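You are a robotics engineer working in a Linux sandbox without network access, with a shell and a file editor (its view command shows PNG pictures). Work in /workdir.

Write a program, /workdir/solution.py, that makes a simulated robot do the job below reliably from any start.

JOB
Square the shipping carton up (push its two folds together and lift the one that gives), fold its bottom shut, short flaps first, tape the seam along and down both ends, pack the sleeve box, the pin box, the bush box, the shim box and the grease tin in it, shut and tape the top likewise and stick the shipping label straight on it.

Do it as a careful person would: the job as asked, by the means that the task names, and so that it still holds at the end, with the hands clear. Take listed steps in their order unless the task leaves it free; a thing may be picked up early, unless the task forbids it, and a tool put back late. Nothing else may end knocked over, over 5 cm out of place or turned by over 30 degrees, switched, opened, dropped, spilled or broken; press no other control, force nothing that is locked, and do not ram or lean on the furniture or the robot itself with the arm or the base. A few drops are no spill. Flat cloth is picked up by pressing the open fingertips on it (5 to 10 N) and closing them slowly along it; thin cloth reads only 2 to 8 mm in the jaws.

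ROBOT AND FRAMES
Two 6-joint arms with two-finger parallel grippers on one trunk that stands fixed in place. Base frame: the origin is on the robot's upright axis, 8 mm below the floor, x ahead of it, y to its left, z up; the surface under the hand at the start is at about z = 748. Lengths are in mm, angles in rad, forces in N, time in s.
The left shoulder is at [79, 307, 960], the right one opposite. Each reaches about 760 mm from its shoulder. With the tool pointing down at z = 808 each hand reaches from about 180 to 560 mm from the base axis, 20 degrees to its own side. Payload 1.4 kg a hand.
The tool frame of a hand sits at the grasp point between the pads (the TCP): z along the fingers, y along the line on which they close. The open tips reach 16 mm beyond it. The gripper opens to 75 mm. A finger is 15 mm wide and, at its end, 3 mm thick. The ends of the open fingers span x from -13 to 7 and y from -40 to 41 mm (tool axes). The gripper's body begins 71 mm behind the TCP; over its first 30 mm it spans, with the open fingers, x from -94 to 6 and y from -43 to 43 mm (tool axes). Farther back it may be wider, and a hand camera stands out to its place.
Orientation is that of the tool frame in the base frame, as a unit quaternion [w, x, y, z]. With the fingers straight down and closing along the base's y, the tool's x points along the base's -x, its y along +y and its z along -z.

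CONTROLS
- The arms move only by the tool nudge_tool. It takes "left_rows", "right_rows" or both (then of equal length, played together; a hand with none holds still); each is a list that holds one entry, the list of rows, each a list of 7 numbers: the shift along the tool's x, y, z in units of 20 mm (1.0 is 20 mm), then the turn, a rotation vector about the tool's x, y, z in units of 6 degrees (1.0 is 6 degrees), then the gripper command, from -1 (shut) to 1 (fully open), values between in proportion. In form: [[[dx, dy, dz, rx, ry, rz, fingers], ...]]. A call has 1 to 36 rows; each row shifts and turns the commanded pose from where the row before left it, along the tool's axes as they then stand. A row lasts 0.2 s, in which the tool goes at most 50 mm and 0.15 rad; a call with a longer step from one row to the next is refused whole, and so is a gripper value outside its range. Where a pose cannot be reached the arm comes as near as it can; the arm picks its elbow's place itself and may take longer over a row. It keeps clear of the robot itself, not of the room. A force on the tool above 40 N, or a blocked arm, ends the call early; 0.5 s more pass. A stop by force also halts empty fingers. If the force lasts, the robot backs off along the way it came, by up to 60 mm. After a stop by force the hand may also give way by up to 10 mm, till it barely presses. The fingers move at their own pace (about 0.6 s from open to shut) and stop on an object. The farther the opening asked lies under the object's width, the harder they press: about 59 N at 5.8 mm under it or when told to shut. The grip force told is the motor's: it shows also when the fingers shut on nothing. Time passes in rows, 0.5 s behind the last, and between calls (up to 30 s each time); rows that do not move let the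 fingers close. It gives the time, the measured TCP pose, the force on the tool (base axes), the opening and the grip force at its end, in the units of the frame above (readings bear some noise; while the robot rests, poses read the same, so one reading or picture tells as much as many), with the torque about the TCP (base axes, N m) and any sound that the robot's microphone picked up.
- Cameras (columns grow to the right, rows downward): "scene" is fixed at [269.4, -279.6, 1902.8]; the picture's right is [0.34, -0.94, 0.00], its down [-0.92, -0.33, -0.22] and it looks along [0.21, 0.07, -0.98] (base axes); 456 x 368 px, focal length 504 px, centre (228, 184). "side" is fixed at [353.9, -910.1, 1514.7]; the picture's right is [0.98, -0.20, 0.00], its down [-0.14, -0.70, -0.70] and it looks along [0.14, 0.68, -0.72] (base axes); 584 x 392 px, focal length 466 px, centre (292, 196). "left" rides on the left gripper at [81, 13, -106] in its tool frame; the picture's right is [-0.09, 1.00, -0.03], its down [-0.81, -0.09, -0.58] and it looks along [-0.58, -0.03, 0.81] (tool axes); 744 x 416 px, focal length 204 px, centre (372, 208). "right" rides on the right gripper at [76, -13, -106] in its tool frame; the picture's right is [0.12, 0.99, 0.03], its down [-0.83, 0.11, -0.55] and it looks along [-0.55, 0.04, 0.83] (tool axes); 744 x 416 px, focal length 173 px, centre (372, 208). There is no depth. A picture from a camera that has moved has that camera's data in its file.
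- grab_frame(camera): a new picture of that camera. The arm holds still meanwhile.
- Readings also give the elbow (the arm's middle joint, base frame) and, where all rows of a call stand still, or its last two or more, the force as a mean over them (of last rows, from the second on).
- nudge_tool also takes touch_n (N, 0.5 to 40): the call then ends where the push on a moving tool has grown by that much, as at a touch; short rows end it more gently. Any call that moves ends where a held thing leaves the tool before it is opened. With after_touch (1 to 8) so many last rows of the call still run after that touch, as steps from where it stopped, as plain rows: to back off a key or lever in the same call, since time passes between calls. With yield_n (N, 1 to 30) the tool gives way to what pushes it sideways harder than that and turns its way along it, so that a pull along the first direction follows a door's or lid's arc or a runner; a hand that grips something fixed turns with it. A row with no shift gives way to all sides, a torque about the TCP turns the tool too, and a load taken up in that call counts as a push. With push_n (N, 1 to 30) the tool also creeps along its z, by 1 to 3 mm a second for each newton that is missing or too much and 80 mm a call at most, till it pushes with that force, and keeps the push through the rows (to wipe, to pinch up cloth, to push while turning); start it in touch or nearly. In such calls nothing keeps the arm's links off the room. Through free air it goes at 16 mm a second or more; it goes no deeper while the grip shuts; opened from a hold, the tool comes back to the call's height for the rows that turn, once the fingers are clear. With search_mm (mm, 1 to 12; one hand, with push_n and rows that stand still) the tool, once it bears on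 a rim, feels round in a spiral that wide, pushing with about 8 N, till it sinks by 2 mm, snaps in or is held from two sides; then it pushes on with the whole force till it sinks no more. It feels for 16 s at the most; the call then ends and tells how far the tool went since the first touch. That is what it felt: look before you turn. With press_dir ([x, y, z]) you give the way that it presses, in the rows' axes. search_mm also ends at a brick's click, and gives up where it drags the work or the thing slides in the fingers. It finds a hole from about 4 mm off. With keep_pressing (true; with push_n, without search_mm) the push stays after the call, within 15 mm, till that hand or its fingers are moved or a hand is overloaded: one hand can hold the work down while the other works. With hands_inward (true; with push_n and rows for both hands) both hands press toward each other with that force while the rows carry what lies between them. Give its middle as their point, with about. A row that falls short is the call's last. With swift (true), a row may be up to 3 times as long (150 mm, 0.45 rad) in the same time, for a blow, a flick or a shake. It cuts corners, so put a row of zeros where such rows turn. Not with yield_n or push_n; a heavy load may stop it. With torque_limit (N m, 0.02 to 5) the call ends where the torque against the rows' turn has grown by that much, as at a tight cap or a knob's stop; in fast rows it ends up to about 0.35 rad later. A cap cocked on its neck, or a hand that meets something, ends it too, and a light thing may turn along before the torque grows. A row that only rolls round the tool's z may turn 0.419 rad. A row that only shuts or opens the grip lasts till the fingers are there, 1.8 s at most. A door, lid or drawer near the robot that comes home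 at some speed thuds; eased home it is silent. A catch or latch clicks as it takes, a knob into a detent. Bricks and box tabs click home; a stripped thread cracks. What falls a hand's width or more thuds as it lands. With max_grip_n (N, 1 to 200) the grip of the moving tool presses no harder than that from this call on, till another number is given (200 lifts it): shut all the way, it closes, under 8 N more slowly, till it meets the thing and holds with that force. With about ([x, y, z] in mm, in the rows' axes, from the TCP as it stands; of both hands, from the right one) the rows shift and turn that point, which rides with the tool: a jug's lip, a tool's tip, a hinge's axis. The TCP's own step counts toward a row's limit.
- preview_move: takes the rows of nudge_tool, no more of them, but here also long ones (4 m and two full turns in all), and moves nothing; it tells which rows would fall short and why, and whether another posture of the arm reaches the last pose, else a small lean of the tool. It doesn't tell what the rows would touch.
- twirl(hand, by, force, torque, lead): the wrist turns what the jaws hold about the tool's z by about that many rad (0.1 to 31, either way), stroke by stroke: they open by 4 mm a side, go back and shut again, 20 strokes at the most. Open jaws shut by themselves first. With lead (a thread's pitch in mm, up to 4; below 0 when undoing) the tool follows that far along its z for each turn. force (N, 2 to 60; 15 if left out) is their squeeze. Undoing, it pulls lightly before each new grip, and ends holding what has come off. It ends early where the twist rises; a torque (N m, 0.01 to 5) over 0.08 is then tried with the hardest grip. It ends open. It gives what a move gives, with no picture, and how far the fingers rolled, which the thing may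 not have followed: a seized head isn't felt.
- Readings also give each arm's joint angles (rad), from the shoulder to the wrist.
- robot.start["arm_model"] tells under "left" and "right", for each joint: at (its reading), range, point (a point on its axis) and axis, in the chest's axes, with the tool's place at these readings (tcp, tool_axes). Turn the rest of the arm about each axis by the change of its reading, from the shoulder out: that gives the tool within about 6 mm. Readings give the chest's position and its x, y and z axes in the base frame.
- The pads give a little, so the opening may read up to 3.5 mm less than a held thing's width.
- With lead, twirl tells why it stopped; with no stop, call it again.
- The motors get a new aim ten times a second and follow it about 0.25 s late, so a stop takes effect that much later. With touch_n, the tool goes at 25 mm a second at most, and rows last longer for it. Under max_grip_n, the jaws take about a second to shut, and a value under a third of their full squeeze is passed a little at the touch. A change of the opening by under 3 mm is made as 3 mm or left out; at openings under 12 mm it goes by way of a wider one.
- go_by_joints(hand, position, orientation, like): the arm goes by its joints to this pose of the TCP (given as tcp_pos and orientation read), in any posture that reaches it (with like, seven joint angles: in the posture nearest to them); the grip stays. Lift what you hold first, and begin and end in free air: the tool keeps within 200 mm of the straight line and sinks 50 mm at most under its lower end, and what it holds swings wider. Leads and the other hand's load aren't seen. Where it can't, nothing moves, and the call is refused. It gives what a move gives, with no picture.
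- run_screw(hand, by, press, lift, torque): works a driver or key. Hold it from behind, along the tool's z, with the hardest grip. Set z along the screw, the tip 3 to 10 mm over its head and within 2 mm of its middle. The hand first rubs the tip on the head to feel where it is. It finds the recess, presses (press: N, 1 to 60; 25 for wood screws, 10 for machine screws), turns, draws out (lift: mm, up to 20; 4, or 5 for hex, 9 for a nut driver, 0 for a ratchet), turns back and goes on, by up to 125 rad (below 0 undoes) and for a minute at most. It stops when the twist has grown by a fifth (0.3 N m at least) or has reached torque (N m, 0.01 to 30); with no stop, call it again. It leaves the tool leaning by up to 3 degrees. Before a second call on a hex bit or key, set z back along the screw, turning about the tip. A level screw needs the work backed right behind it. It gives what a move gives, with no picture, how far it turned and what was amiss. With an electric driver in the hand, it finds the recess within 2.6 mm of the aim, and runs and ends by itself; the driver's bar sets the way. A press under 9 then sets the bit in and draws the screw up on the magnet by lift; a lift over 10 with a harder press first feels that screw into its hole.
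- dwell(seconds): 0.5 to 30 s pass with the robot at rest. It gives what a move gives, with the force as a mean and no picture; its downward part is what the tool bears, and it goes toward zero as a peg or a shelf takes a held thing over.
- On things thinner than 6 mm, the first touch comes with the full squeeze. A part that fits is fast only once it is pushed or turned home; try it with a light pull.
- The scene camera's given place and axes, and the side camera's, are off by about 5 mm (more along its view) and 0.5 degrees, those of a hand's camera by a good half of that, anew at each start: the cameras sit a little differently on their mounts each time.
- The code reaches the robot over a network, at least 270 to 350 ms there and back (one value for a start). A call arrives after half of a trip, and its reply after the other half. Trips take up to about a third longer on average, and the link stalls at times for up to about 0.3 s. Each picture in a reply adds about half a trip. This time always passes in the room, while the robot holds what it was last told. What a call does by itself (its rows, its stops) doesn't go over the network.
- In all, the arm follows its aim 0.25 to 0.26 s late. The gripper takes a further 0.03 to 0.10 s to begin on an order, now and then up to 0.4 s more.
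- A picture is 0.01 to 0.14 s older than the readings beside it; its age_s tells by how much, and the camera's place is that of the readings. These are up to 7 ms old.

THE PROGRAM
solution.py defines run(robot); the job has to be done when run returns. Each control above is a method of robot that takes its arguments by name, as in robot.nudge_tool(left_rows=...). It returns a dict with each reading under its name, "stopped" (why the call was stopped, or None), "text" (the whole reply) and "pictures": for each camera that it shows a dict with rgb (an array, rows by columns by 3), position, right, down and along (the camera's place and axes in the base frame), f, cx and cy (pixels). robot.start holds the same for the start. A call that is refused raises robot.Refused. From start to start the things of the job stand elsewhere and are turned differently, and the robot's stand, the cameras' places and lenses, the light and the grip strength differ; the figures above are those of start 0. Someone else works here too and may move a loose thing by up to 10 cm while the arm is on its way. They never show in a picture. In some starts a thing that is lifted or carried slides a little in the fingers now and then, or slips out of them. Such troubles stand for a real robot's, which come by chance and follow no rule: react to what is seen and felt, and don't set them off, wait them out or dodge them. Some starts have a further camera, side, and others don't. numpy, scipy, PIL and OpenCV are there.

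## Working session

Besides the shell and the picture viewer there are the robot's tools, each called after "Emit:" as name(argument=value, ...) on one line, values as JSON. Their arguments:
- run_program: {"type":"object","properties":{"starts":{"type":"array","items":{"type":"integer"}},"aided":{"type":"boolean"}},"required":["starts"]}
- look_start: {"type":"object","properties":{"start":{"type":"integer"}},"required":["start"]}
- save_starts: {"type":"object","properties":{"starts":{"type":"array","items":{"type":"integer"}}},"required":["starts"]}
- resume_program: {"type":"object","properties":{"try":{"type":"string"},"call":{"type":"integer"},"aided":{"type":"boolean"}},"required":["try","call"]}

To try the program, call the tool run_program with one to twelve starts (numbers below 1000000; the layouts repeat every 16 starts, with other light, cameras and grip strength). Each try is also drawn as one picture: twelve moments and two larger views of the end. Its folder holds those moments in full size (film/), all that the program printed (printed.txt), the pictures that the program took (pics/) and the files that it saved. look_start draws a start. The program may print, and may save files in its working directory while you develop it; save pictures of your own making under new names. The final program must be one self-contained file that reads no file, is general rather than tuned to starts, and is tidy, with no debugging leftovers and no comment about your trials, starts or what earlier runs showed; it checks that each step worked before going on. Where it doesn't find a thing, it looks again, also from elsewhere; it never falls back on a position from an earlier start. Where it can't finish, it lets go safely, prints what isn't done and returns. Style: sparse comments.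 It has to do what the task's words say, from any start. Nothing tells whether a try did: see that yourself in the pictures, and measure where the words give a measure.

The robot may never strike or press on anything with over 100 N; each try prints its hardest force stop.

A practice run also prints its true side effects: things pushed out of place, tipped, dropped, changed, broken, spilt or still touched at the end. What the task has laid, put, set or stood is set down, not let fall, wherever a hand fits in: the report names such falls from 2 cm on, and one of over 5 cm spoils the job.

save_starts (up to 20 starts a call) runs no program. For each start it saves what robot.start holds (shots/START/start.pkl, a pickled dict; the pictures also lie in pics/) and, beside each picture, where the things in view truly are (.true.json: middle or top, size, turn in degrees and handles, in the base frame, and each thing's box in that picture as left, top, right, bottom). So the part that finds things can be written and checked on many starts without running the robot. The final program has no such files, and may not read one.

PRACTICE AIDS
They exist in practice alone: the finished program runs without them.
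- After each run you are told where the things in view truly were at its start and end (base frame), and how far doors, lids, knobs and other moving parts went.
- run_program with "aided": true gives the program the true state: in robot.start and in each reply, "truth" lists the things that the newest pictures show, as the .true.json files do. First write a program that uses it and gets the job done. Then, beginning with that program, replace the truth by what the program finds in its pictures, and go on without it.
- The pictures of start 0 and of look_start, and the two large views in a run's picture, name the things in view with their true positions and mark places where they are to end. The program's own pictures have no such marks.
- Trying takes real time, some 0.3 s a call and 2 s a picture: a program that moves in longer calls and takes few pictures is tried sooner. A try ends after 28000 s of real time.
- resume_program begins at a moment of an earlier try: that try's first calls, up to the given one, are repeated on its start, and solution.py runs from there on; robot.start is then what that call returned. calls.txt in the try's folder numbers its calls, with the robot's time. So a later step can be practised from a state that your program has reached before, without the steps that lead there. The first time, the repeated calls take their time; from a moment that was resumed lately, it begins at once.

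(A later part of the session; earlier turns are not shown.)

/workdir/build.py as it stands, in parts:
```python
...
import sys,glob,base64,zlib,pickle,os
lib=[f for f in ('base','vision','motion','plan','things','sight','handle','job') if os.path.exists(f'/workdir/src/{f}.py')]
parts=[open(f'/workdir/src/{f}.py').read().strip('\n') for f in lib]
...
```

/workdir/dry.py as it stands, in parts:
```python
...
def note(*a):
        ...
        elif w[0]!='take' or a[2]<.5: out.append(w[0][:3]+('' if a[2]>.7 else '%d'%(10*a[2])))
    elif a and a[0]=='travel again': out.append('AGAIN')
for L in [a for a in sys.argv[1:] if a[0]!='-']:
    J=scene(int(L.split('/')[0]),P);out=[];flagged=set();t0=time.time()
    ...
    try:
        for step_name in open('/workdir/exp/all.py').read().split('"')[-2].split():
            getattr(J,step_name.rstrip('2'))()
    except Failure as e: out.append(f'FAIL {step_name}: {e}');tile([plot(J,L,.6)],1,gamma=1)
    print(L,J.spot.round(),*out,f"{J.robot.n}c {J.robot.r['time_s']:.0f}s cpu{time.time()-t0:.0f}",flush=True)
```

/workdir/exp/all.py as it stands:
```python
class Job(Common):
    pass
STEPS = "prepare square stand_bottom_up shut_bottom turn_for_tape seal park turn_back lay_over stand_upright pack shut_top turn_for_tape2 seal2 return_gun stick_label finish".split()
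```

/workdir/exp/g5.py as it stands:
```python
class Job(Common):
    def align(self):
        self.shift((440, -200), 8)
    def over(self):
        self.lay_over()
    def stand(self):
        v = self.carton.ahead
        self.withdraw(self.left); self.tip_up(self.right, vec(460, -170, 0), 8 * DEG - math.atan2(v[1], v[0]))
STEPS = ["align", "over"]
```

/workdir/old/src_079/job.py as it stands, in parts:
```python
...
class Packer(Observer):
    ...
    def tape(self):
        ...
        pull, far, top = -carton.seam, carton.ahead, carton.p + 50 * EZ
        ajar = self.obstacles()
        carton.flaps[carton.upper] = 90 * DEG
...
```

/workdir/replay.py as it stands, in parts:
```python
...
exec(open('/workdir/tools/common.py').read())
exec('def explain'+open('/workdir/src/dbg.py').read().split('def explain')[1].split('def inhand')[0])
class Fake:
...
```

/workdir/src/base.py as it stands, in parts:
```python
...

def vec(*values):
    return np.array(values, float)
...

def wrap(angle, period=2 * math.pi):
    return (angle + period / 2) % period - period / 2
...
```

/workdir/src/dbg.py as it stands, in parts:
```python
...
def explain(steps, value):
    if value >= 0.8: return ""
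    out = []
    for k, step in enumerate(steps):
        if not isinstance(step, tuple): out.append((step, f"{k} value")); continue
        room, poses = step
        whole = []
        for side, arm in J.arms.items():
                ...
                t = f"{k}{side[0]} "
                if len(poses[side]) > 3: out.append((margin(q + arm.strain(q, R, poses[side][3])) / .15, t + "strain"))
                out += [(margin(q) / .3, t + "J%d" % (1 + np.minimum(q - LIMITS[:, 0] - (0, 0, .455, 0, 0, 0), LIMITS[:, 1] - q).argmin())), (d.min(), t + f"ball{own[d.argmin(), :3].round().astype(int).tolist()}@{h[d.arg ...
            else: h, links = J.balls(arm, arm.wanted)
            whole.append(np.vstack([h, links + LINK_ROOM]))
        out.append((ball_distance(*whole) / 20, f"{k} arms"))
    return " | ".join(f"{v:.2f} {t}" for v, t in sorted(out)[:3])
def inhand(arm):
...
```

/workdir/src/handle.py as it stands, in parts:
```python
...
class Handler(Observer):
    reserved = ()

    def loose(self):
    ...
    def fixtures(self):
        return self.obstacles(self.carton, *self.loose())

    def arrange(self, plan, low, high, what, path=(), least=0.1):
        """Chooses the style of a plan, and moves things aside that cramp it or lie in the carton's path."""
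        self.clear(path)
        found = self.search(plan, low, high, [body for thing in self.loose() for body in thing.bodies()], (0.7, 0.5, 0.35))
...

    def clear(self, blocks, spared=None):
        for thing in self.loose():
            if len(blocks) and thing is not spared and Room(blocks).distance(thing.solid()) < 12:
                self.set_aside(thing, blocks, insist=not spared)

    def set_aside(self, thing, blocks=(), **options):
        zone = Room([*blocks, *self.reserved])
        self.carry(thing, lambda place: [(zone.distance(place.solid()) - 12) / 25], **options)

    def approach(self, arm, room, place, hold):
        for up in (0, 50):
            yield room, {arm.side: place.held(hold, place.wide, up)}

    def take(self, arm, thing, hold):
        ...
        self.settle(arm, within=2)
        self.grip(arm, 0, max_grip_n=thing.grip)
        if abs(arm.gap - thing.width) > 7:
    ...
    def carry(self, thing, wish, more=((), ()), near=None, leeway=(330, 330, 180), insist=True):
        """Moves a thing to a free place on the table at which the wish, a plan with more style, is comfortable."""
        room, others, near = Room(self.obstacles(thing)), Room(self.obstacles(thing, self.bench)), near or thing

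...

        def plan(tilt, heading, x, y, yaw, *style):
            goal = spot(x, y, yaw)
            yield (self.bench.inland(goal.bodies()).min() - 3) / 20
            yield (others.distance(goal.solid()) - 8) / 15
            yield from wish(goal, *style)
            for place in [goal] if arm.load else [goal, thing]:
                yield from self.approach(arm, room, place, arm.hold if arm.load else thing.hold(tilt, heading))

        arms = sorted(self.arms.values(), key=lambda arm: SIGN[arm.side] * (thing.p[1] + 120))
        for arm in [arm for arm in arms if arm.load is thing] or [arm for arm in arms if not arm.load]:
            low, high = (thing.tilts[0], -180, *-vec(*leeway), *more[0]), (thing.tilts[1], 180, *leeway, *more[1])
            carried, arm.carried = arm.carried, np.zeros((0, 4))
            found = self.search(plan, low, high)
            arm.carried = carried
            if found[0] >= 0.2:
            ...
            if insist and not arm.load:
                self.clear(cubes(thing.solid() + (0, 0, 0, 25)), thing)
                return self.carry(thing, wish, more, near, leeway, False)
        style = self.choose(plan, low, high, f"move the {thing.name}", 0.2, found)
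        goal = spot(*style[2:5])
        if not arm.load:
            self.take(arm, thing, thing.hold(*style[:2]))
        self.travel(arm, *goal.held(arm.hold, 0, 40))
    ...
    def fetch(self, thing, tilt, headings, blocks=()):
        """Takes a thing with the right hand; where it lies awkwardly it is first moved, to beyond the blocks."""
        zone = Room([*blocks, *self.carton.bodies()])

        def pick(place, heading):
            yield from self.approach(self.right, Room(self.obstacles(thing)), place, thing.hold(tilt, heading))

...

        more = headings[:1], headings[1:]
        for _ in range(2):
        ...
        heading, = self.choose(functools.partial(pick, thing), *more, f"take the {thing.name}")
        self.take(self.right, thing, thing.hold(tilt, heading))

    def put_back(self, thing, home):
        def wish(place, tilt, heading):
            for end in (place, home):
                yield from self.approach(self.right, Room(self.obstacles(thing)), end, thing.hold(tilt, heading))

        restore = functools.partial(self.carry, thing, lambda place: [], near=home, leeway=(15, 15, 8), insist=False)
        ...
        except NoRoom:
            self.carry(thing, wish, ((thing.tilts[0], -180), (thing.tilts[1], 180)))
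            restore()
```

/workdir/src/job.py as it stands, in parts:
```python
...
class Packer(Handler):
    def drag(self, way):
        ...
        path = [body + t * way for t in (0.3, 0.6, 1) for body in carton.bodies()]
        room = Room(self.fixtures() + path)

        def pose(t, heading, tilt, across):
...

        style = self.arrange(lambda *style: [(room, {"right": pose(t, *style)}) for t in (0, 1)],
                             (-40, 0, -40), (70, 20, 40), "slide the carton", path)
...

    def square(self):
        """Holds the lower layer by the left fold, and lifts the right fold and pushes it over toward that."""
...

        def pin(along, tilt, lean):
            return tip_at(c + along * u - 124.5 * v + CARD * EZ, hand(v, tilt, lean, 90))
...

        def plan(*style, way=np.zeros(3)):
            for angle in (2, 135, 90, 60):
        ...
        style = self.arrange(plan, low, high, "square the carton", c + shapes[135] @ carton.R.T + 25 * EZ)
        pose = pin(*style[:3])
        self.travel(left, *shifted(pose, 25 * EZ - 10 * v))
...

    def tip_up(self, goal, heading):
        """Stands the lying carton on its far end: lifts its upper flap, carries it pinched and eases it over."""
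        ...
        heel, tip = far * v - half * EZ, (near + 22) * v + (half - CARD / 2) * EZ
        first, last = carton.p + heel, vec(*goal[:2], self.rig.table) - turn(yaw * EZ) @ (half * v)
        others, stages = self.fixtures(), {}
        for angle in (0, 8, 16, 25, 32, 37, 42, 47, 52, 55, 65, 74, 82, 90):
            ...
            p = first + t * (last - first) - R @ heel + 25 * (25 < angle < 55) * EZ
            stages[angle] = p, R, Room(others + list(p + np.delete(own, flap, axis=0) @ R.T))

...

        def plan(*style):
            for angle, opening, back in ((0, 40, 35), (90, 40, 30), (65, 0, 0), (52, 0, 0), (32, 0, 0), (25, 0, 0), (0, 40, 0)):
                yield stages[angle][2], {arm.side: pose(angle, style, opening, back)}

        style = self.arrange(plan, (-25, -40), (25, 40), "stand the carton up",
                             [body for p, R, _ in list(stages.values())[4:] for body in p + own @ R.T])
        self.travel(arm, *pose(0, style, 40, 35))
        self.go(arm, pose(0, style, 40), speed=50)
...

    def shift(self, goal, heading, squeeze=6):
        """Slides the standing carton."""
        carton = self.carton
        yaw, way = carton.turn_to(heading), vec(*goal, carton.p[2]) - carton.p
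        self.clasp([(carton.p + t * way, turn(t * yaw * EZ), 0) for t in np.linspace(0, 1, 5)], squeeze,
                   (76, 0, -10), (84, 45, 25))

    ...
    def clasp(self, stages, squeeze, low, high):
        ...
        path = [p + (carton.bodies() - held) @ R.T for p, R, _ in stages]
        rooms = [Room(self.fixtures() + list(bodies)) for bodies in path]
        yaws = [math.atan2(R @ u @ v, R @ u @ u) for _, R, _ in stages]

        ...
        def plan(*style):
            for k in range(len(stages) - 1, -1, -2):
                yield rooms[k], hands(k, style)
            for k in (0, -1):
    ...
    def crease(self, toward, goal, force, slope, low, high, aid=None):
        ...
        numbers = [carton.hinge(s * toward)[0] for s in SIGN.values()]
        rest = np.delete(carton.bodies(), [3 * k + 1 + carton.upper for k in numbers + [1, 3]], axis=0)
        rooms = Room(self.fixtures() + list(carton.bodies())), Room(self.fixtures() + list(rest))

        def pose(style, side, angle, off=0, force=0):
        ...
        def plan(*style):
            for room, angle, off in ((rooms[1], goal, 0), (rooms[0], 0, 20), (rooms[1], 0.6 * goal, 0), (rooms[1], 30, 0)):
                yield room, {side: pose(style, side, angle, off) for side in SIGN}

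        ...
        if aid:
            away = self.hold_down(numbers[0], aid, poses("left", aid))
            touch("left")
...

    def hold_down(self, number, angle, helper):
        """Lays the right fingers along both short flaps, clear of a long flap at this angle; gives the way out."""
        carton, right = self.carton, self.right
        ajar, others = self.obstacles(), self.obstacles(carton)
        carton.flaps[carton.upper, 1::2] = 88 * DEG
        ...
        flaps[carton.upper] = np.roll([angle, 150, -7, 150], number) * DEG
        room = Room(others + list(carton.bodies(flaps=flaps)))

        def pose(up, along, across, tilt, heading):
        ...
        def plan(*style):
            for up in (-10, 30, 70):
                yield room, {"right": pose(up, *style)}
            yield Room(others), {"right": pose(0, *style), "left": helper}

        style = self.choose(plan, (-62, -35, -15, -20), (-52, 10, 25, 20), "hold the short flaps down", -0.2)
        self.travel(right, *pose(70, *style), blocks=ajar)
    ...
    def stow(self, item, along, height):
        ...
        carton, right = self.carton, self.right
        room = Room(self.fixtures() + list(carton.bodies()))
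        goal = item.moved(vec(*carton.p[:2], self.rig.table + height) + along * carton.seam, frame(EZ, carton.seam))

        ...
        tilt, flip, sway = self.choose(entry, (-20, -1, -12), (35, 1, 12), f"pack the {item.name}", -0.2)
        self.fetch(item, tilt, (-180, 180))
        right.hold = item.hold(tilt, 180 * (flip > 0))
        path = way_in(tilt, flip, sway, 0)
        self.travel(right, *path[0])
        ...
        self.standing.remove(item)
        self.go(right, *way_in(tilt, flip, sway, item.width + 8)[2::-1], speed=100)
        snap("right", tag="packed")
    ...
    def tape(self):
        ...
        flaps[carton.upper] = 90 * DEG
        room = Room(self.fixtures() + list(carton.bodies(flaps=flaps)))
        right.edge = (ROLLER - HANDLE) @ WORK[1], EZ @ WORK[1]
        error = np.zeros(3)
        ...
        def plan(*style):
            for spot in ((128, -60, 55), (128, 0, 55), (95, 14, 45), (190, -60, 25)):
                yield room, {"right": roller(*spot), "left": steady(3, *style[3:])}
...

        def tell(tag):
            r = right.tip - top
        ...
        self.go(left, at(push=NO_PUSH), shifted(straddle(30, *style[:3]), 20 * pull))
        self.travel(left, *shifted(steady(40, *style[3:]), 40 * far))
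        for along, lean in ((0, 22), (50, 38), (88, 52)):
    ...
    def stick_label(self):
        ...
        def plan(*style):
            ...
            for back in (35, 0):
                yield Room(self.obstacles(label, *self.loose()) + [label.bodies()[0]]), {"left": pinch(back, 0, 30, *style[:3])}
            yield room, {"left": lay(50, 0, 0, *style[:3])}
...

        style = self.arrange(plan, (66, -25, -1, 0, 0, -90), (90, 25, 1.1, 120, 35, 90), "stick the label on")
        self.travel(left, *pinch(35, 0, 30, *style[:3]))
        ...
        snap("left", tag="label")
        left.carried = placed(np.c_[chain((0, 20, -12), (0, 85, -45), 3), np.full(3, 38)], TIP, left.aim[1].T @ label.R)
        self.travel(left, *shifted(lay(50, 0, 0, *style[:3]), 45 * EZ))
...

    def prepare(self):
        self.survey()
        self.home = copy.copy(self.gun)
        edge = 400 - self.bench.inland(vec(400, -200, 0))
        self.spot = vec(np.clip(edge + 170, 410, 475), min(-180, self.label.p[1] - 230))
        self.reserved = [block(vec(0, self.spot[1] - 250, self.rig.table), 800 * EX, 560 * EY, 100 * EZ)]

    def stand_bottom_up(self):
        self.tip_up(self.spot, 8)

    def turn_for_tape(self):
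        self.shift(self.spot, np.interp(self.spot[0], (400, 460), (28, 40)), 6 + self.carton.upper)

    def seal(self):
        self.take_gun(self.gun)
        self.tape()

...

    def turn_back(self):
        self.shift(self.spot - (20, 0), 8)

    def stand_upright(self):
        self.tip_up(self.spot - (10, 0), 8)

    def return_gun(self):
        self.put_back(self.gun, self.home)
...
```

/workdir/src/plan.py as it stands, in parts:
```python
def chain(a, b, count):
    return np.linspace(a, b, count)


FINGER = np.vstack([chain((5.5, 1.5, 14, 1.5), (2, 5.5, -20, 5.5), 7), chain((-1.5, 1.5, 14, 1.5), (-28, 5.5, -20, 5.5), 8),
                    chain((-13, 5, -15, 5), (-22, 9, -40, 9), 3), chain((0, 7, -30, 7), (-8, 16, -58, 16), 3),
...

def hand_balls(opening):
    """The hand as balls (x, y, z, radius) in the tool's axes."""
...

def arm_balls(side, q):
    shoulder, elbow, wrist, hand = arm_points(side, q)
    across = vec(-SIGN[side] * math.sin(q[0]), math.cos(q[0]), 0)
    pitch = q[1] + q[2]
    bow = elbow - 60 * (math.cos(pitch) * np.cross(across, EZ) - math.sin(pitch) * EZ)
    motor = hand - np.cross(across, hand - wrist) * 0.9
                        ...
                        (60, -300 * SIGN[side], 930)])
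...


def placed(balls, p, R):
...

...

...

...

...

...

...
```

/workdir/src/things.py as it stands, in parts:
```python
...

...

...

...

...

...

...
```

```bash
cd /workdir && python3 - <<'EOF'
p='src/base.py';s=open(p).read()
s=s.replace('''def vec(*values):''','''class Rehearsal(Exception):
    """Hands over the plan of a step in place of doing it."""


def vec(*values):''')
open(p,'w').write(s)

p='src/plan.py';s=open(p).read()
s=s.replace('''    def __init__(self, blocks):
        self.blocks = blocks = np.array(blocks)
''','''    def __init__(self, *groups):
        blocks = np.concatenate([np.reshape(blocks, (-1, 8, 3)) for blocks in groups])
''')
a=s.index('    def comfort(');b=s.index('    def search(')
s=s[:a]+'''    def comfort(self, blocks, poses, clutter, floor):
        """How freely the arms stand at these poses: 1 is ample, under 0 they touch something or fall short."""
        postures = {side: self.rig.posture(side, *pose[:2], exact=False) for side, pose in poses.items()}
        worst = min(map(margin, postures.values())) / 0.3
        if worst <= floor:
            return worst
        room, real, commanded = Room(blocks, clutter), [], []
        for side, q in postures.items():
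            arm, (p, R, opening, push) = self.arms[side], at(*poses[side])
            own = np.vstack([hand_balls(opening), arm.carried])
            from_tips = np.linalg.norm((own[:, :3] - arm.edge[0]) @ (np.eye(3) - np.outer(*2 * arm.edge[1:])), axis=1)
            hand, links = placed(own, p, R), arm_balls(side, q)
            worst = min(worst, (room.distances(hand) / np.clip(0.12 * from_tips, 1, 15))[from_tips > 14].min(),
                        room.distance(links[7:-1]) / 20, self_distance(hand, links) / 20)
            real.append(np.vstack([hand, links + LINK_ROOM]))
            if push is not None and push.any():
                q = q + arm.strain(q, R, push)
                worst = min(worst, margin(q) / 0.15)
                commanded.append(np.vstack([placed(own, *forward(side, q)), arm_balls(side, q) + LINK_ROOM]))
        if len(commanded) > 1 and self.right.load:
            worst = min(worst, (ball_distance(*commanded) - 8) / 20)
        return min(worst, ball_distance(*real) / 20) if len(real) > 1 else worst

'''+s[b:]
s=s.replace('''        crowded = functools.lru_cache(lambda room: Room([*room.blocks, *clutter]))
''','''        clutter = np.array(clutter)
''').replace("self.comfort(crowded(step[0]), step[1], 1","self.comfort(*step, clutter, 1").replace("which yields rooms with poses or ratings","which yields blocks with poses or ratings").replace("clutter=(), targets","clutter, targets")
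s=s.replace('''    def choose(self, plan, low, high, what, least=0.1, found=None):
        """The best style of a plan. An idle arm makes way for it."""
        value, *style = found or self.search(plan, low, high)
''','''    def adopt(self, plan, found, what, least=0.1):
        """The style that was found for a plan. An idle arm makes way for it."""
        value, *style = found
''')
s=s.replace('''def chain(a, b, count):
    return np.linspace(a, b, count)


''','').replace('chain(','np.linspace(')
s=s.replace('''def hand_balls(opening):''','''@functools.lru_cache
def hand_balls(opening):''')
a=s.index('def arm_balls');b=s.index('def placed')
s=s[:a]+'''def arm_balls(side, q):
    shoulder, elbow, wrist, hand = arm_points(side, q)
    radial, pitch = vec(math.cos(q[0]), SIGN[side] * math.sin(q[0]), 0), q[1] + q[2]
    bow = elbow - 60 * (math.cos(pitch) * radial - math.sin(pitch) * EZ)
    motor = hand - 67 * (math.cos(pitch + q[3]) * radial - math.sin(pitch + q[3]) * EZ)
    shares = np.arange(7)[:, None] / 6
    points = np.vstack([shoulder + shares * (elbow - shoulder), bow + shares * (wrist - bow), (wrist + motor) / 2, motor,
                        (wrist + hand) / 2, (60, -300 * SIGN[side], 930)])
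    return np.column_stack([points, [48] + [38] * 5 + [46] + [36] * 8 + [30, 36, 45]])


'''+s[b:]
s=s.replace("np.c_[p + balls[:, :3] @ R.T, balls[:, 3]]","np.column_stack([p + balls[:, :3] @ R.T, balls[:, 3]])")
open(p,'w').write(s)

p='src/things.py';s=open(p).read()
s=s.replace('chain(','np.linspace(')
s=s.replace("width, wide, tilts = 22, 60, (27, 40)","width, wide, holds = 22, 60, ((20, -180, -32), (42, 180, 32))").replace('''    def hold(tilt, heading):
        return HANDLE, hand(EX, tilt, 0, 180 * (heading > 0))''','''    def hold(tilt, heading, lean=0):
        return HANDLE, hand(EX, tilt, lean, 180 * (heading > 0))''')
s=s.replace("grip, level, cell, tilts = 15, 15, 3, (-20, 48)","grip, level, cell, holds = 15, 15, 3, ((-20, -180, -14), (48, 180, 14))").replace('''    def hold(self, tilt, heading):
        R = hand(level(heading if self.round else 180 * (heading > 0)), tilt)
        return (self.size[2] - 6) * EZ''','''    def hold(self, tilt, heading, lean=0):
        R = hand(level(heading if self.round else 180 * (heading > 0)), tilt, lean)
        return (self.size[2] - 6 - abs(lean) / 5) * EZ''')
s=s.replace('''    def turn_to(self, heading):''','''    def placed(self, x, y, heading, table, tip=0):
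        """The same carton, tipped away (degrees) and set down elsewhere."""
        other = copy.copy(self)
        other.R = turn(self.turn_to(heading) * EZ) @ turn(-tip * DEG * self.seam) @ self.R
        other.p = vec(x, y, table + self.p[2] - other.bodies()[..., 2].min())
        return other

    def turn_to(self, heading):''')
open(p,'w').write(s)

p='src/handle.py';s=open(p).read()
s=s.replace("    reserved = ()\n","    reserved, rehearsing = (), False\n")
s=s.replace('''        return self.obstacles(self.carton, *self.loose())
''','''        return [*self.bench.bodies(), *self.leaflet.bodies(), *self.label.bodies()]
''')
a=s.index('        self.clear(path)');b=s.index('    def clear(')
s=s[:a]+'''        if self.rehearsing:
            raise Rehearsal(plan, low, high)
        self.clear(path)
        found = self.search(plan, low, high, self.obstacles(self.carton), (0.7, 0.5, 0.35))
        if found[0] < 0.5:
            free = self.search(plan, low, high, self.fixtures())
            if free[0] >= least and (free[0] > found[0] + 0.15 or found[0] < least):
                self.clear([*path, *cubes(np.vstack([self.swept(plan(*free[1:]), side) for side in SIGN]))])
                found = free
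        return self.adopt(plan, found, what, least)

    def site(self, carton, step, low, high, enough=0.55):
        """The least shift and turn (degrees) of an imagined carton that gives a step room."""
        ghost, fixtures, solid = copy.copy(self), self.fixtures(), carton.solid()
        ghost.carton, ghost.rehearsing = carton, True
        try:
            step(ghost)
        except Rehearsal as rehearsal:
            plan, *ranges = rehearsal.args

        def elsewhere(x, y, yaw, *style):
            R = turn(yaw * DEG * EZ)
            p = carton.p + (x, y, 0) - R @ carton.p
            yield 0.8 - math.hypot(x, y, 4 * yaw) / 500
            if x or y:
                yield (Room(fixtures[1:]).distance(placed(solid, p, R)) - 5) / 15
                yield (self.bench.inland(p + R @ carton.p) - 84) / 15
            for blocks, poses in plan(*style):
                yield p + blocks @ R.T, {side: (p + R @ pose[0], R @ pose[1], *pose[2:]) for side, pose in poses.items()}

        if self.search(plan, *ranges, fixtures, (enough, enough))[0] >= enough:
            return np.zeros(3)
        found = self.search(elsewhere, (*low, *ranges[0]), (*high, *ranges[1]), fixtures, (0.5, 0.4, 0.3, 0.2))
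        note("site", vec(*found[1:4]), round(found[0], 2))
        return vec(*found[1:4])

'''+s[b:]
s=s.replace("zone = Room([*blocks, *self.reserved])","zone = Room(blocks, self.reserved)").replace("zone = Room([*blocks, *self.carton.bodies()])","zone, clutter = Room(blocks, self.carton.bodies()), self.obstacles(thing)")
s=s.replace('''    def approach(self, arm, room, place, hold):
        for up in (0, 50):
            yield room, {arm.side: place.held(hold, place.wide, up)}
''','''    def approach(self, arm, place, hold):
        for up in (50, 0):
            yield place.bodies()[1:], {arm.side: place.held(hold, place.wide, up)}
''')
s=s.replace("room, others, near = Room(self.obstacles(thing)), Room(self.obstacles(thing, self.bench)), near or thing","others, near = Room(self.obstacles(thing, self.bench)), near or thing")
s=s.replace('''        def plan(tilt, heading, x, y, yaw, *style):
            goal = spot(x, y, yaw)
''','''        def pick(*grip):
            yield 0.8 - 0.5 * abs(grip[2]) / thing.holds[1][2]
            if not arm.load:
                yield from self.approach(arm, thing, thing.hold(*grip))

        def plan(tilt, heading, lean, x, y, yaw, *style):
            goal = spot(x, y, yaw)
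''')
s=s.replace('''            for place in [goal] if arm.load else [goal, thing]:
                yield from self.approach(arm, room, place, arm.hold if arm.load else thing.hold(tilt, heading))
''','''            yield from self.approach(arm, goal, arm.hold if arm.load else thing.hold(tilt, heading, lean))
            yield from pick(tilt, heading, lean)
''')
s=s.replace('''            low, high = (thing.tilts[0], -180, *-vec(*leeway), *more[0]), (thing.tilts[1], 180, *leeway, *more[1])
            carried, arm.carried = arm.carried, np.zeros((0, 4))
            found = self.search(plan, low, high)
''','''            low, high = (*thing.holds[0], *-vec(*leeway), *more[0]), (*thing.holds[1], *leeway, *more[1])
            carried, arm.carried = arm.carried, np.zeros((0, 4))
            found = self.search(pick, *thing.holds, self.obstacles(thing), (0.2, 0.2))
            if found[0] >= 0.2:
                found = self.search(plan, low, high, self.obstacles(thing))
''')
s=s.replace('''        style = self.choose(plan, low, high, f"move the {thing.name}", 0.2, found)
        goal = spot(*style[2:5])
''','''            note("cannot", thing.name, round(found[0], 2))
            raise NoRoom(f"there is no room to move the {thing.name}")
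        style = self.adopt(plan, found, f"move the {thing.name}")
        goal = spot(*style[3:6])
''').replace("thing.hold(*style[:2])","thing.hold(*style[:3])")
s=s.replace("self.approach(self.right, Room(self.obstacles(thing)), place,","self.approach(self.right, place,")
a=s.index('        more = headings[:1]');b=s.index('        self.take(self.right, thing, thing.hold(tilt, heading))')
s=s[:a]+'''        plan, more = functools.partial(pick, thing), (headings[:1], headings[1:])
        for attempt in range(3):
            found = self.search(plan, *more, self.obstacles(thing))
            if found[0] > 0.15 or attempt == 2:
                break
            self.carry(thing, wish, more)
        heading, = self.adopt(plan, found, f"take the {thing.name}")
'''+s[b:]
s=s.replace("zone, clutter = Room(blocks, self.carton.bodies()), self.obstacles(thing)","zone = Room(blocks, self.carton.bodies())")
s=s.replace('''        def wish(place, tilt, heading):
            for end in (place, home):
                yield from self.approach(self.right, Room(self.obstacles(thing)), end, thing.hold(tilt, heading))
''','''        def wish(place, *grip):
            for end in (place, home):
                yield from self.approach(self.right, end, thing.hold(*grip))
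''').replace("((thing.tilts[0], -180), (thing.tilts[1], 180))","thing.holds")
open(p,'w').write(s)

p='src/job.py';s=open(p).read()
s=s.replace("        room = Room(self.fixtures() + path)\n","").replace('''[(room, {"right": pose(t, *style)})''','''[(path, {"right": pose(t, *style)})''')
a=s.index('    def square(self)');b=s.index('        def pin(')
s=s[:a]+'''    def align(self):
        """Slides the flat carton to where both hands get at its folds."""
        for enough in (0.5, 0.4, 0.3):
            way = self.site(self.carton, Packer.square, (-100, -120, 0), (170, 120, 0), enough)
            if not way.any():
                break
            self.drag(way)

    def square(self):
        """Holds the lower layer by the left fold, and lifts the right fold and pushes it over toward that."""
        carton, left, right = self.carton, self.left, self.right
        c, u, v = carton.origin(), carton.R[:, 0], carton.R[:, 1]
        shapes = {angle: c + panels(angle * DEG) @ carton.R.T for angle in (2, 135, 90, 60)}

'''+s[b:]
a=s.index('        def plan(*style, way=');b=s.index('        pose = pin(*style[:3])')
s=s[:a]+'''        def plan(*style):
            for angle, blocks in shapes.items():
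                yield blocks, {"left": pin(*style[:3]), "right": shifted(scoop(angle, *style[3:]), 16 * u * (angle < 5))}

        style = self.arrange(plan, (-20, 30, -25, -36, 34, -30, -20), (30, 40, 15, -20, 50, 20, 20), "square the carton",
                             shapes[135] + 25 * EZ)
'''+s[b:]
s=s.replace("others, stages = self.fixtures(), {}","stages = {}").replace("Room(others + list(p + np.delete(own, flap, axis=0) @ R.T))","p + np.delete(own, flap, axis=0) @ R.T")
s=s.replace("        rooms = [Room(self.fixtures() + list(bodies)) for bodies in path]\n","").replace("yield rooms[k], hands","yield path[k], hands")
s=s.replace("        rooms = Room(self.fixtures() + list(carton.bodies())), Room(self.fixtures() + list(rest))\n","").replace("        rest = np.delete(carton.bodies(), [","        whole = carton.bodies()\n        rest = np.delete(whole, [")
s=s.replace('''            for room, angle, off in ((rooms[1], goal, 0), (rooms[0], 0, 20), (rooms[1], 0.6 * goal, 0), (rooms[1], 30, 0)):
                yield room,''','''            for blocks, angle, off in ((rest, goal, 0), (whole, 0, 20), (rest, 0.6 * goal - 15, 20), (rest, 30, 0)):
                yield blocks,''')
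s=s.replace("ajar, others = self.obstacles(), self.obstacles(carton)","ajar = self.obstacles()").replace("        room = Room(others + list(carton.bodies(flaps=flaps)))\n","        blocks = carton.bodies(flaps=flaps)\n").replace('''yield room, {"right": pose(up, *style)}''','''yield blocks, {"right": pose(up, *style)}''').replace("yield Room(others), {","yield (), {")
s=s.replace('''self.choose(plan, (-62, -35, -15, -20), (-52, 10, 25, 20), "hold the short flaps down", -0.2)''','''self.arrange(plan, (-62, -35, -25, -20), (-52, 10, 25, 20), "hold the short flaps down", least=-0.2)''')
a=s.index('        room = Room(self.fixtures() + list(carton.bodies()))\n        goal = item');b=s.index('        self.fetch(item, tilt')
s=s[:a]+'''        blocks = carton.bodies()
        goal = item.moved(vec(*carton.p[:2], self.rig.table + height) + along * carton.seam, frame(EZ, carton.seam))

        def way_in(opening, hold, sway, swing):
            return [goal.moved(goal.p + sway * min(1, up / 50) * carton.seam,
                               turn(swing * DEG * max(0, up - 40) / 140 * carton.seam) @ goal.R).held(hold, opening, up)
                    for up in (195 - height, 110, 70, 40, 0)]

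        def entry(tilt, flip, sway, swing):
            yield (LENGTH / 2 - abs(along + sway) - item.size[0] / 2 - 3) / 8
            for pose in way_in(item.width + 8, item.hold(tilt, 180 * (flip > 0)), sway, swing):
                yield blocks, {"right": pose}

        tilt, flip, *style = self.arrange(entry, (-20, -1, -12, 0), (35, 1, 12, 16), f"pack the {item.name}", least=-0.2)
'''+s[b:]
s=s.replace("way_in(tilt, flip, sway, 0)","way_in(0, right.hold, *style)").replace("way_in(tilt, flip, sway, item.width + 8)[2::-1]","way_in(item.width + 8, right.hold, *style)[2::-1]")
s=s.replace("        room = Room(self.fixtures() + list(carton.bodies(flaps=flaps)))\n","        blocks = carton.bodies(flaps=flaps)\n")
a=s.index('            for spot in ((128, -60, 55)');b=s.index('        def tell(tag)')
s=s[:a]+'''            for spot in ((128, -60, 55, -5 * pull), (128, 0, 55, -5 * pull), (88, 14, 52, -6 * EZ), (190, -60, 25)):
                yield blocks, {"right": roller(*spot), "left": (*steady(3, *style[3:]), -22 * EZ)}
            for spot in ((-150, -60, -3), (-45, 14, 10, -6 * EZ), (-128, 0, -3, 5 * pull)):
                yield blocks, {"right": roller(*spot), "left": (*straddle(3, *style[:3]), -16 * EZ)}

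'''+s[b:]
s=s.replace('''        room = Room(self.fixtures() + list(carton.bodies()))
        goal, u =''','''        blocks = carton.bodies()
        goal, u =''').replace("yield Room(self.obstacles(label, *self.loose()) + [label.bodies()[0]]), {","yield blocks, {").replace("yield room, {","yield blocks, {")
s=s.replace("def tip_up(self, goal, heading):","def tip_up(self, x, y, heading):").replace("vec(*goal[:2], self.rig.table) - turn(yaw","vec(x, y, self.rig.table) - turn(yaw")
s=s.replace("def shift(self, goal, heading, squeeze=6):","def shift(self, x, y, heading):").replace("vec(*goal, carton.p[2])","vec(x, y, carton.p[2])").replace("np.linspace(0, 1, 5)], squeeze,","np.linspace(0, 1, 5)], 6 + carton.upper,")
a=s.index('    def prepare(self)');b=s.index('    def seal(self)')
s=s[:a]+'''    def prepare(self):
        self.survey()
        self.home = copy.copy(self.gun)
        self.edge = 400 - self.bench.inland(vec(400, -170, 0))
        self.reserved = [block(vec(0, -440, self.rig.table), 800 * EX, 560 * EY, 100 * EZ)]

    def stand_up(self):
        beyond = max(0, self.edge + 97 - 420)
        spot = vec(420 + beyond, -185 + beyond, 6 - beyond / 8)
        ghost = self.carton.placed(*spot, self.rig.table, 90)
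        self.tip_up(*spot + self.site(ghost, Packer.turn_for_tape, (-25, -55, -6), (25, 10, 6), 0.3))

    def turn_for_tape(self):
        self.shift(max(450, self.edge + 110), min(-190, self.carton.p[1]), 37)

'''+s[b:]
a=s.index('    def turn_back(self)');b=s.index('    def return_gun(self)')
s=s[:a]+'''    def turn_back(self):
        spot = vec(max(425, self.edge + 97), -200, 8)
        self.shift(*spot + self.site(self.carton.placed(*spot, self.rig.table), Packer.lay_over, (-35, -110, -10), (50, 50, 12)))

'''+s[b:]
open(p,'w').write(s)
open('exp/all.py','w').write('''class Job(Common):
    pass
STEPS = "prepare align square stand_up shut_bottom turn_for_tape seal park turn_back lay_over stand_up2 pack shut_top turn_for_tape2 seal2 return_gun stick_label finish".split()
''')
p='src/dbg.py';s=open(p).read()
s=s.replace('''        room, poses = step
        whole = []''','''        room, poses = Room(step[0], J.clutter), step[1]
        whole = []; cmd = []''').replace('''                if len(poses[side]) > 3: out.append(''','''                if len(poses[side]) > 3 and J.right.load: q2 = q + arm.strain(q, R, poses[side][3]); cmd.append(np.vstack([placed(own, *forward(side, q2)), arm_balls(side, q2) + LINK_ROOM]))
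                if len(poses[side]) > 3: out.append(''').replace('''            else: h, links = J.balls(arm, arm.wanted)
            whole.append(np.vstack([h, links + LINK_ROOM]))
        out.append((ball_distance(*whole) / 20, f"{k} arms"))''','''                whole.append(np.vstack([h, links + LINK_ROOM]))
        if len(whole) > 1: out.append((ball_distance(*whole) / 20, f"{k} arms"))
        if len(cmd) > 1: out.append(((ball_distance(*cmd) - 8) / 20, f"{k} cmd"))''').replace('''    if value >= 0.8: return ""
''','''    if value >= 0.6: return ""
    J.clutter = J.fixtures()
''')
open(p,'w').write(s)
s=open('dry.py').read().replace("    elif a and a[0]=='travel again'","    elif a and isinstance(a[0],str) and a[0] in('site','cannot'): out.append(f'{a[0]}{a[1]}{a[2]}')\n    elif a and isinstance(a[0],str) and a[0]=='travel again'").replace("J.spot.round(),","");open('dry.py','w').write(s)
EOF
cat > dryall <<'EOF'
#!/bin/bash
export OMP_NUM_THREADS=1
printf '%s\n' ${@:-$(seq 0 15)} | xargs -P2 -n1 /workdir/dry.py 2>&1 | sort -n
EOF
chmod +x dryall; time ./dryall
```

```text
    getattr(J,step_name.rstrip('2'))()
    getattr(J,step_name.rstrip('2'))()
    getattr(J,step_name.rstrip('2'))()
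    getattr(J,step_name.rstrip('2'))()
    getattr(J,step_name.rstrip('2'))()
    getattr(J,step_name.rstrip('2'))()
    getattr(J,step_name.rstrip('2'))()
    getattr(J,step_name.rstrip('2'))()
    getattr(J,step_name.rstrip('2'))()
    getattr(J,step_name.rstrip('2'))()
    getattr(J,step_name.rstrip('2'))()
    ~~~~~~~~~~~~~~~~~~~~~~~~~~~~~~~~^^
    ~~~~~~~~~~~~~~~~~~~~~~~~~~~~~~~~^^
    ~~~~~~~~~~~~~~~~~~~~~~~~~~~~~~~~^^
    ~~~~~~~~~~~~~~~~~~~~~~~~~~~~~~~~^^
    ~~~~~~~~~~~~~~~~~~~~~~~~~~~~~~~~^^
    ~~~~~~~~~~~~~~~~~~~~~~~~~~~~~~~~^^
    ~~~~~~~~~~~~~~~~~~~~~~~~~~~~~~~~^^
    ~~~~~~~~~~~~~~~~~~~~~~~~~~~~~~~~^^
    ~~~~~~~~~~~~~~~~~~~~~~~~~~~~~~~~^^
    ~~~~~~~~~~~~~~~~~~~~~~~~~~~~~~~~^^
    ~~~~~~~~~~~~~~~~~~~~~~~~~~~~~~~~^^
  File "/workdir/dry.py", line 43, in <module>
  File "/workdir/dry.py", line 43, in <module>
  File "/workdir/dry.py", line 43, in <module>
  File "/workdir/dry.py", line 43, in <module>
  File "/workdir/dry.py", line 43, in <module>
  File "/workdir/dry.py", line 43, in <module>
  File "/workdir/dry.py", line 43, in <module>
  File "/workdir/dry.py", line 43, in <module>
  File "/workdir/dry.py", line 43, in <module>
  File "/workdir/dry.py", line 43, in <module>
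  File "/workdir/dry.py", line 43, in <module>
  File "<string>", line 449, in stick_label
  File "<string>", line 449, in stick_label
  File "<string>", line 449, in stick_label
  File "<string>", line 449, in stick_label
  File "<string>", line 449, in stick_label
  File "<string>", line 449, in stick_label
  File "<string>", line 449, in stick_label
  File "<string>", line 449, in stick_label
  File "<string>", line 449, in stick_label
  File "<string>", line 449, in stick_label
  File "<string>", line 449, in stick_label
0 TA squ GR cannotsleeve box-0.49 FAIL stand_up: there is no room to move the sleeve box 36c 86s cpu9
NameError: name 'chain' is not defined
NameError: name 'chain' is not defined
NameError: name 'chain' is not defined
NameError: name 'chain' is not defined
NameError: name 'chain' is not defined
NameError: name 'chain' is not defined
NameError: name 'chain' is not defined
NameError: name 'chain' is not defined
NameError: name 'chain' is not defined
NameError: name 'chain' is not defined
NameError: name 'chain' is not defined
Traceback (most recent call last):
Traceback (most recent call last):
Traceback (most recent call last):
Traceback (most recent call last):
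Traceback (most recent call last):
Traceback (most recent call last):
Traceback (most recent call last):
Traceback (most recent call last):
Traceback (most recent call last):
Traceback (most recent call last):
Traceback (most recent call last):
3 squ SL sta fol5 fol mov TA tap TA mov mov site[ 22.8 -30.9  -1.6]0.61 sta pac3 SL pac0 pac6 tak3 pac BU pac6 SH fol fol3 hol3 mov2 tap TA2 sti-4 FAIL stick_label: there is no room to stick the label on 353c 953s cpu77
4 squ GR SL sta fol6 fol7 mov TA tap5 FAIL seal: the left arm does not reach [525. -84. 959.] 115c 328s cpu19
8 SL3 BU squ sta fol6 fol mov TA tap TA mov mov site[ 11.2 -51.4  -2.9]0.61 sta pac3 SL pac0 PI pac6 GR pac BU pac SH fol fol4 hol0 AGAIN AGAIN AGAIN FAIL shut_top: the left arm finds no free way to [ 571. -165.  909.] 319c 836s cpu53
13 site[115.2  63.3   0. ]0.54 BU sli squ4 sta6 fol6 fol mov TA tap TA site[ -4.6 -54.    8.7]0.67 mov mov site[ 24.8 -38.9   0.3]0.53 sta0 FAIL stand_up2: there is no room to stand the carton up 159c 460s cpu44
real	9m7.326s
user	17m38.318s
sys	0m1.441s
```

```bash
cd /workdir && sed -i 's/np.c_\[chain(/np.c_[np.linspace(/' src/job.py && python3 - <<'EOF'
s=open('dry.py').read()
a=s.index('    try:\n        for step_name')
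s=s[:a]+'''    names=open('/workdir/exp/all.py').read().split('"')[-2].split();opt=dict(a[2:].split('=') for a in sys.argv if a[:2]=='--');key='/tmp/dry/'+L.replace('/','_')+'_'
    os.makedirs('/tmp/dry',exist_ok=True);J.robot.start={};J.robot.r.pop('pictures');J.last=J.robot.r
    if 'from' in opt: J=pickle.load(open(key+opt['from'],'rb'));names=names[names.index(opt['from']):]
    if 'to' in opt: names=names[:names.index(opt['to'])+1]
    try:
        for step_name in names:
            pickle.dump(J,open(key+step_name,'wb'));getattr(J,step_name.rstrip('2'))()
    except Failure as e: out.append(f'FAIL {step_name}: {e}')
    except Exception as e: out.append(f'CRASH {step_name}: {e!r} line {traceback.extract_tb(e.__traceback__)[-1][1:3]}')
    tile([plot(J,L,.4)],1,key+'end.png',gamma=1)
    print(L,*out,f"{J.robot.n}c {J.robot.r['time_s']:.0f}s cpu{time.time()-t0:.0f}",flush=True)
'''
open('dry.py','w').write(s)
EOF
export OMP_NUM_THREADS=1; (./dry.py 4 -v --to=seal | tail -3 | cut -c1-250 > /tmp/o0; ./dry.py 0 >> /tmp/o0; ./dry.py 13 -v | tail -3 | cut -c1-250 >> /tmp/o0)& (./dry.py 3 -v | grep -v "^take\|^move the [sbgp]" | tail -13 | cut -c1-250 > /tmp/o1; python3 -m cProfile -s tottime dry.py 6 --to=seal | head -22 | cut -c1-120 > /tmp/o2); wait; cat /tmp/o0 /tmp/o1 /tmp/o2
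```

```text
take the tape gun [180.] 1.0 
tape the seam [ 43.    2.6  42.3  50.   50.  -42.   68.  -40. ] 0.52 0.52 1 cmd | 0.57 1 arms | 0.74 0 cmd
4 squ GR SL sta fol6 fol7 mov TA tap5 FAIL seal: the left arm does not reach [525. -84. 959.] 115c 328s cpu18
0 TA squ GR cannotsleeve box-0.49 FAIL stand_up: there is no room to move the sleeve box 36c 86s cpu9
move the carton [78.  42.8  0.  22.1 29.4  1.   0.4] 0.73 
stand the carton up [-25.  -27.6] 0.08 0.08 0r J3 | 0.30 0r stand | 0.34 4r ball[-62, 10, -54]@[392, -144, 977]
13 site[115.2  63.3   0. ]0.54 BU sli squ4 sta6 fol6 fol mov TA tap TA site[ -4.6 -54.    8.7]0.67 mov mov site[ 24.8 -38.9   0.3]0.53 sta0 FAIL stand_up2: there is no room to stand the carton up 159c 460s cpu39
pack the sleeve box [20.9  0.8 -0.4  0.4] 0.35 0.35 5r ball[88, 14, -120]@[435, -302, 860] | 0.36 4r ball[-82, 38, -62]@[397, -124, 907] | 0.37 5r link
pack the pin box [18.8 -0.8 -3.9 11.3] 0.07 0.07 5r link | 0.07 5r ball[-85, -34, -81]@[416, -313, 884] | 0.36 4r ball[-82, -34, -62]@[416, -313, 905]
pack the grease tin [-1.2  0.7 11.4  7.1] 0.68 
pack the bush box [-5.8 -0.1 -3.   7. ] 0.97 
pack the shim box [-5.2  1.  -1.4  8.3] 0.61 
fold the flaps [ 7.4 31.  92.7  8.9 28.4 64.3] 1.0 
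fold the flaps [ 28.6  65.   54.8 -16.   40.  103.3] 0.33 0.33 2r J4 | 0.41 3r J4 | 0.57 0r J6
hold the short flaps down [-57.4   2.2 -13.8  -9.6] 0.37 0.37 0r ball[-85, -34, -81]@[392, -284, 833] | 0.38 1r ball[-65, 34, -81]@[456, -275, 903] | 0.81 0r link
move the carton [76.   0.  25.  39.2 27.4  7.6  1. ] 0.29 0.29 1l ball[88, -14, -120]@[339, 30, 769] | 0.29 2l ball[88, -14, -120]@[408, 51, 769] | 0.29 3l ball[88, -14, -120]@[407, 75, 769]
tape the seam [ 46.1 -12.3  54.9  50.   50.  -34.9  61.2 -40. ] 1.0 
move the tape gun [ 42. 180.   0. -15. -15.   8.] 0.25 -7.15 3r ball[42, -24, 21]@[461, -679, 764] | -1.23 2r ball[42, -24, 21]@[461, -679, 814] | 0.25 2r J6
stick the label on [ 66.  -25.   -0.   94.6  26.4  68.6] -0.49 -0.49 1l ball[-4, 34, -81]@[448, -73, 828] | -0.17 2l ball[88, 14, -120]@[448, -150, 862] | 0.45 1l J6
3 squ SL sta fol5 fol mov TA tap TA mov mov site[ 22.8 -30.9  -1.6]0.61 sta pac3 SL pac0 pac6 tak3 pac BU pac6 SH fol fol3 hol3 mov2 tap TA2 sti-4 FAIL stick_label: there is no room to stick the label on 353c 953s cpu69
6 CRASH prepare: PicklingError("Can't pickle <class '__main__.P'>: attribute lookup P on __main__ failed") line (47, '<m
         595634 function calls (577891 primitive calls) in 0.447 seconds

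   Ordered by: internal time

   ncalls  tottime  percall  cumtime  percall filename:lineno(function)
      505    0.041    0.000    0.041    0.000 {built-in method marshal.loads}
    91/89    0.037    0.000    0.040    0.000 {built-in method _imp.create_dynamic}
    540/1    0.034    0.000    0.448    0.448 {built-in method builtins.exec}
    91/74    0.014    0.000    0.042    0.001 {built-in method _imp.exec_dynamic}
      241    0.011    0.000    0.012    0.000 {built-in method builtins.eval}
      505    0.008    0.000    0.049    0.000 <frozen importlib._bootstrap_external>:779(_compile_bytecode)
  732/693    0.007    0.000    0.025    0.000 {built-in method builtins.__build_class__}
     1000    0.007    0.000    0.007    0.000 {method 'read' of '_io.BufferedReader' objects}
  693/109    0.006    0.000    0.017    0.000 _parser.py:511(_parse)
     2656    0.006    0.000    0.006    0.000 {built-in method posix.stat}
66594/65284    0.005    0.000    0.006    0.000 {built-in method builtins.len}
     1000    0.005    0.000    0.005    0.000 {built-in method _io.open_code}
     1059    0.005    0.000    0.021    0.000 <frozen importlib._bootstrap_external>:1621(find_spec)
 1280/109    0.005    0.000    0.011    0.000 _compiler.py:37(_compile)
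      134    0.005    0.000    0.008    0.000 inspect.py:900(cleandoc)
     1656    0.004    0.000    0.009    0.000 _docscrape.py:168(_is_at_section)
```

```bash
cd /workdir && python3 - <<'EOF'
p='src/job.py';s=open(p).read()
s=s.replace('''                yield blocks, {"right": roller(*spot), "left": (*straddle(3, *style[:3]), -16 * EZ)}
''','''                yield blocks, {"right": roller(*spot), "left": (*straddle(3, *style[:3]), -16 * EZ)}
            yield blocks, {"left": straddle(62, *style[:3], 70)}
            yield blocks, {"right": roller(20, 14, 28), "left": shifted(steady(25, *style[3:]), 25 * far)}
''').replace("shifted(steady(40, *style[3:]), 40 * far)","shifted(steady(25, *style[3:]), 25 * far)")
s=s.replace('''self.hold_down(numbers[0], aid, poses("left", aid))''','''self.hold_down(numbers[0], aid, [poses("left", 0, 20), poses("left", aid)])''').replace("def hold_down(self, number, angle, helper):","def hold_down(self, number, angle, helpers):").replace('''            yield (), {"right": pose(0, *style), "left": helper}''','''            for helper in helpers:
                yield (), {"right": pose(0, *style), "left": helper}''').replace("(-62, -35, -25, -20), (-52, 10, 25, 20)","(-60, -24, -30, -22), (-52, 20, 6, 8)")
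s=s.replace("(76, 0, -10), (84, 45, 25))","(76, -50, 0), (84, 50, 25))").replace('''        def plan(*style):
            for k in range(len(stages) - 1, -1, -2):''','''        def plan(*style):
            yield (38 - style[2] - 25 * abs(math.sin(style[1] * DEG))) / 6
            for k in range(len(stages) - 1, -1, -2):''')
s=s.replace('''        def plan(*style):
            for angle, opening, back in''','''        def plan(*style):
            yield 1.2 - abs(style[0]) / 70
            for angle, opening, back in''').replace("(-25, -40), (25, 40)","(-50, -40), (50, 40)").replace("((0, 40, 35), (90","((0, 40, 31), (90").replace("self.travel(arm, *pose(0, style, 40, 35))","self.travel(arm, *pose(0, style, 40, 31))")
s=s.replace("(66, -25, -1, 0, 0, -90)","(60, -25, -1, 0, 0, -90)")
a=s.index('    def prepare(self)');b=s.index('    def seal(self)')
s=s[:a]+'''    def prepare(self):
        self.survey()

    def lay_out(self):
        """Decides where the carton is to be folded and taped, and clears that part of the table."""
        self.home = copy.copy(self.gun)
        far = max(0, 77 - self.bench.inland(vec(400, -170, 0)))
        self.spot = vec(420 + far, far - 185, 6 - far / 8)
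        self.tape_spot = vec(445 + 0.7 * far, min(far - 190, self.label.p[1] - 205), 37)
        ghost = Carton(self.carton.p, self.carton.R, 90)
        ghost.flaps[0] = 90 * DEG
        self.spot += self.site(ghost.placed(*self.spot, self.rig.table, 270), Packer.turn_for_tape, (-25, -55, -6), (25, 10, 6), 0.25)
        self.reserved = [block(vec(0, -440, self.rig.table), 800 * EX, 560 * EY, 100 * EZ)]
        self.clear(cubes(ghost.placed(*self.spot, self.rig.table, 270).solid() + (0, 0, 0, 55)), self.gun)

    def stand_up(self):
        self.tip_up(*self.spot)

    def turn_for_tape(self):
        self.shift(*self.tape_spot)

'''+s[b:]
s=s.replace("spot = vec(max(425, self.edge + 97), -200, 8)","spot = vec(max(440, self.spot[0]), -200, 8)").replace("(-35, -110, -10), (50, 50, 12)","(-25, -110, -10), (40, 50, 12)")
open(p,'w').write(s)
p='src/things.py';s=open(p).read()
s=s.replace('''    def __init__(self, p, R):
        self.p, self.R, self.opening, self.flaps = p, R, 2 * DEG,''','''    def __init__(self, p, R, opening=2):
        self.p, self.R, self.opening, self.flaps = p, R, opening * DEG,''')
open(p,'w').write(s)
p='src/handle.py';s=open(p).read()
s=s.replace("path=(), least=0.1):","path=(), least=0.0):")
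s=s.replace('''            for blocks, poses in plan(*style):
                yield p + blocks @ R.T, {side: (p + R @ pose[0], R @ pose[1], *pose[2:]) for side, pose in poses.items()}
''','''            for step in plan(*style):
                if isinstance(step, tuple):
                    step = p + step[0] @ R.T, {side: (p + R @ pose[0], R @ pose[1], pose[2]) for side, pose in step[1].items()}
                yield step
''')
s=s.replace("self.grip(arm, 0, max_grip_n=thing.grip)","self.grip(arm, 0, rest=6, max_grip_n=thing.grip)")
s=s.replace('''    def clear(self, blocks, spared=None):''','''    def clear(self, blocks, spared=None, **options):''').replace("self.set_aside(thing, blocks, insist=not spared)","self.set_aside(thing, blocks, **options)").replace("(0, 0, 0, 25)), thing)","(0, 0, 0, 25)), thing, insist=False)")
open(p,'w').write(s)
p='src/base.py';s=open(p).read()
s=s.replace('''def wrap(''','''def cross(a, b):
    return a[..., (1, 2, 0)] * b[..., (2, 0, 1)] - a[..., (2, 0, 1)] * b[..., (1, 2, 0)]


def wrap(''').replace("np.cross(","cross(")
open(p,'w').write(s)
for f in ('motion','plan','things','job'):
    p=f'src/{f}.py';s=open(p).read().replace('np.cross(','cross(');open(p,'w').write(s)
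s=open('exp/all.py').read().replace('prepare ','prepare lay_out ');open('exp/all.py','w').write(s)
s=open('dry.py').read().replace("for L in [a","import cProfile,pstats;PR=cProfile.Profile()\nif '-p' in sys.argv: PR.enable()\nfor L in [a")+"if '-p' in sys.argv: pstats.Stats(PR).sort_stats('cumtime').print_stats('<string>',24)\n";open('dry.py','w').write(s)
EOF
OMP_NUM_THREADS=1 ./dry.py 6 -p --to=seal | cut -c1-130 | grep -v "^$"
```

```text
6 site[ -4.1 -24.7   6. ]0.29 squ6 sta fol3 fol6 mov TA tap6 108c 317s cpu41
         27085321 function calls (27023563 primitive calls) in 41.486 seconds
   Ordered by: cumulative time
   List reduced from 448 to 165 due to restriction <'<string>'>
   List reduced from 165 to 24 due to restriction <24>
   ncalls  tottime  percall  cumtime  percall filename:lineno(function)
       14    0.298    0.021   38.157    2.726 <string>:105(search)
    12255    0.240    0.000   37.739    0.003 <string>:109(rate)
    31852    1.348    0.000   28.577    0.001 <string>:82(comfort)
        8    0.000    0.000   24.388    3.048 <string>:28(arrange)
        2    0.000    0.000   13.298    6.649 <string>:41(site)
   230332    4.355    0.000   12.606    0.000 <string>:43(distances)
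        1    0.000    0.000   12.156   12.156 <string>:476(lay_out)
        1    0.000    0.000   11.851   11.851 <string>:279(shut_bottom)
        2    0.000    0.000   11.681    5.840 <string>:203(crease)
        1    0.000    0.000    9.586    9.586 <string>:494(seal)
        1    0.000    0.000    8.609    8.609 <string>:328(tape)
        1    0.000    0.000    8.108    8.108 <string>:276(fold_short_flaps)
   175407    0.115    0.000    5.112    0.000 <string>:40(distance)
    15514    0.321    0.000    4.894    0.000 <string>:211(pose)
    11829    0.023    0.000    4.869    0.000 <string>:220(plan)
    71923    1.514    0.000    3.900    0.000 <string>:15(arm_balls)
    57229    0.234    0.000    3.635    0.000 <string>:57(self_distance)
    15514    0.103    0.000    3.336    0.000 <string>:75(on_flap)
    55896    0.467    0.000    3.249    0.000 <string>:190(hand)
    15518    0.108    0.000    3.230    0.000 <string>:69(hinge)
        2    0.000    0.000    3.162    1.581 <string>:491(turn_for_tape)
        2    0.000    0.000    3.162    1.581 <string>:132(shift)
        2    0.000    0.000    3.162    1.581 <string>:150(clasp)
        2    0.000    0.000    3.022    1.511 <string>:38(square)
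```

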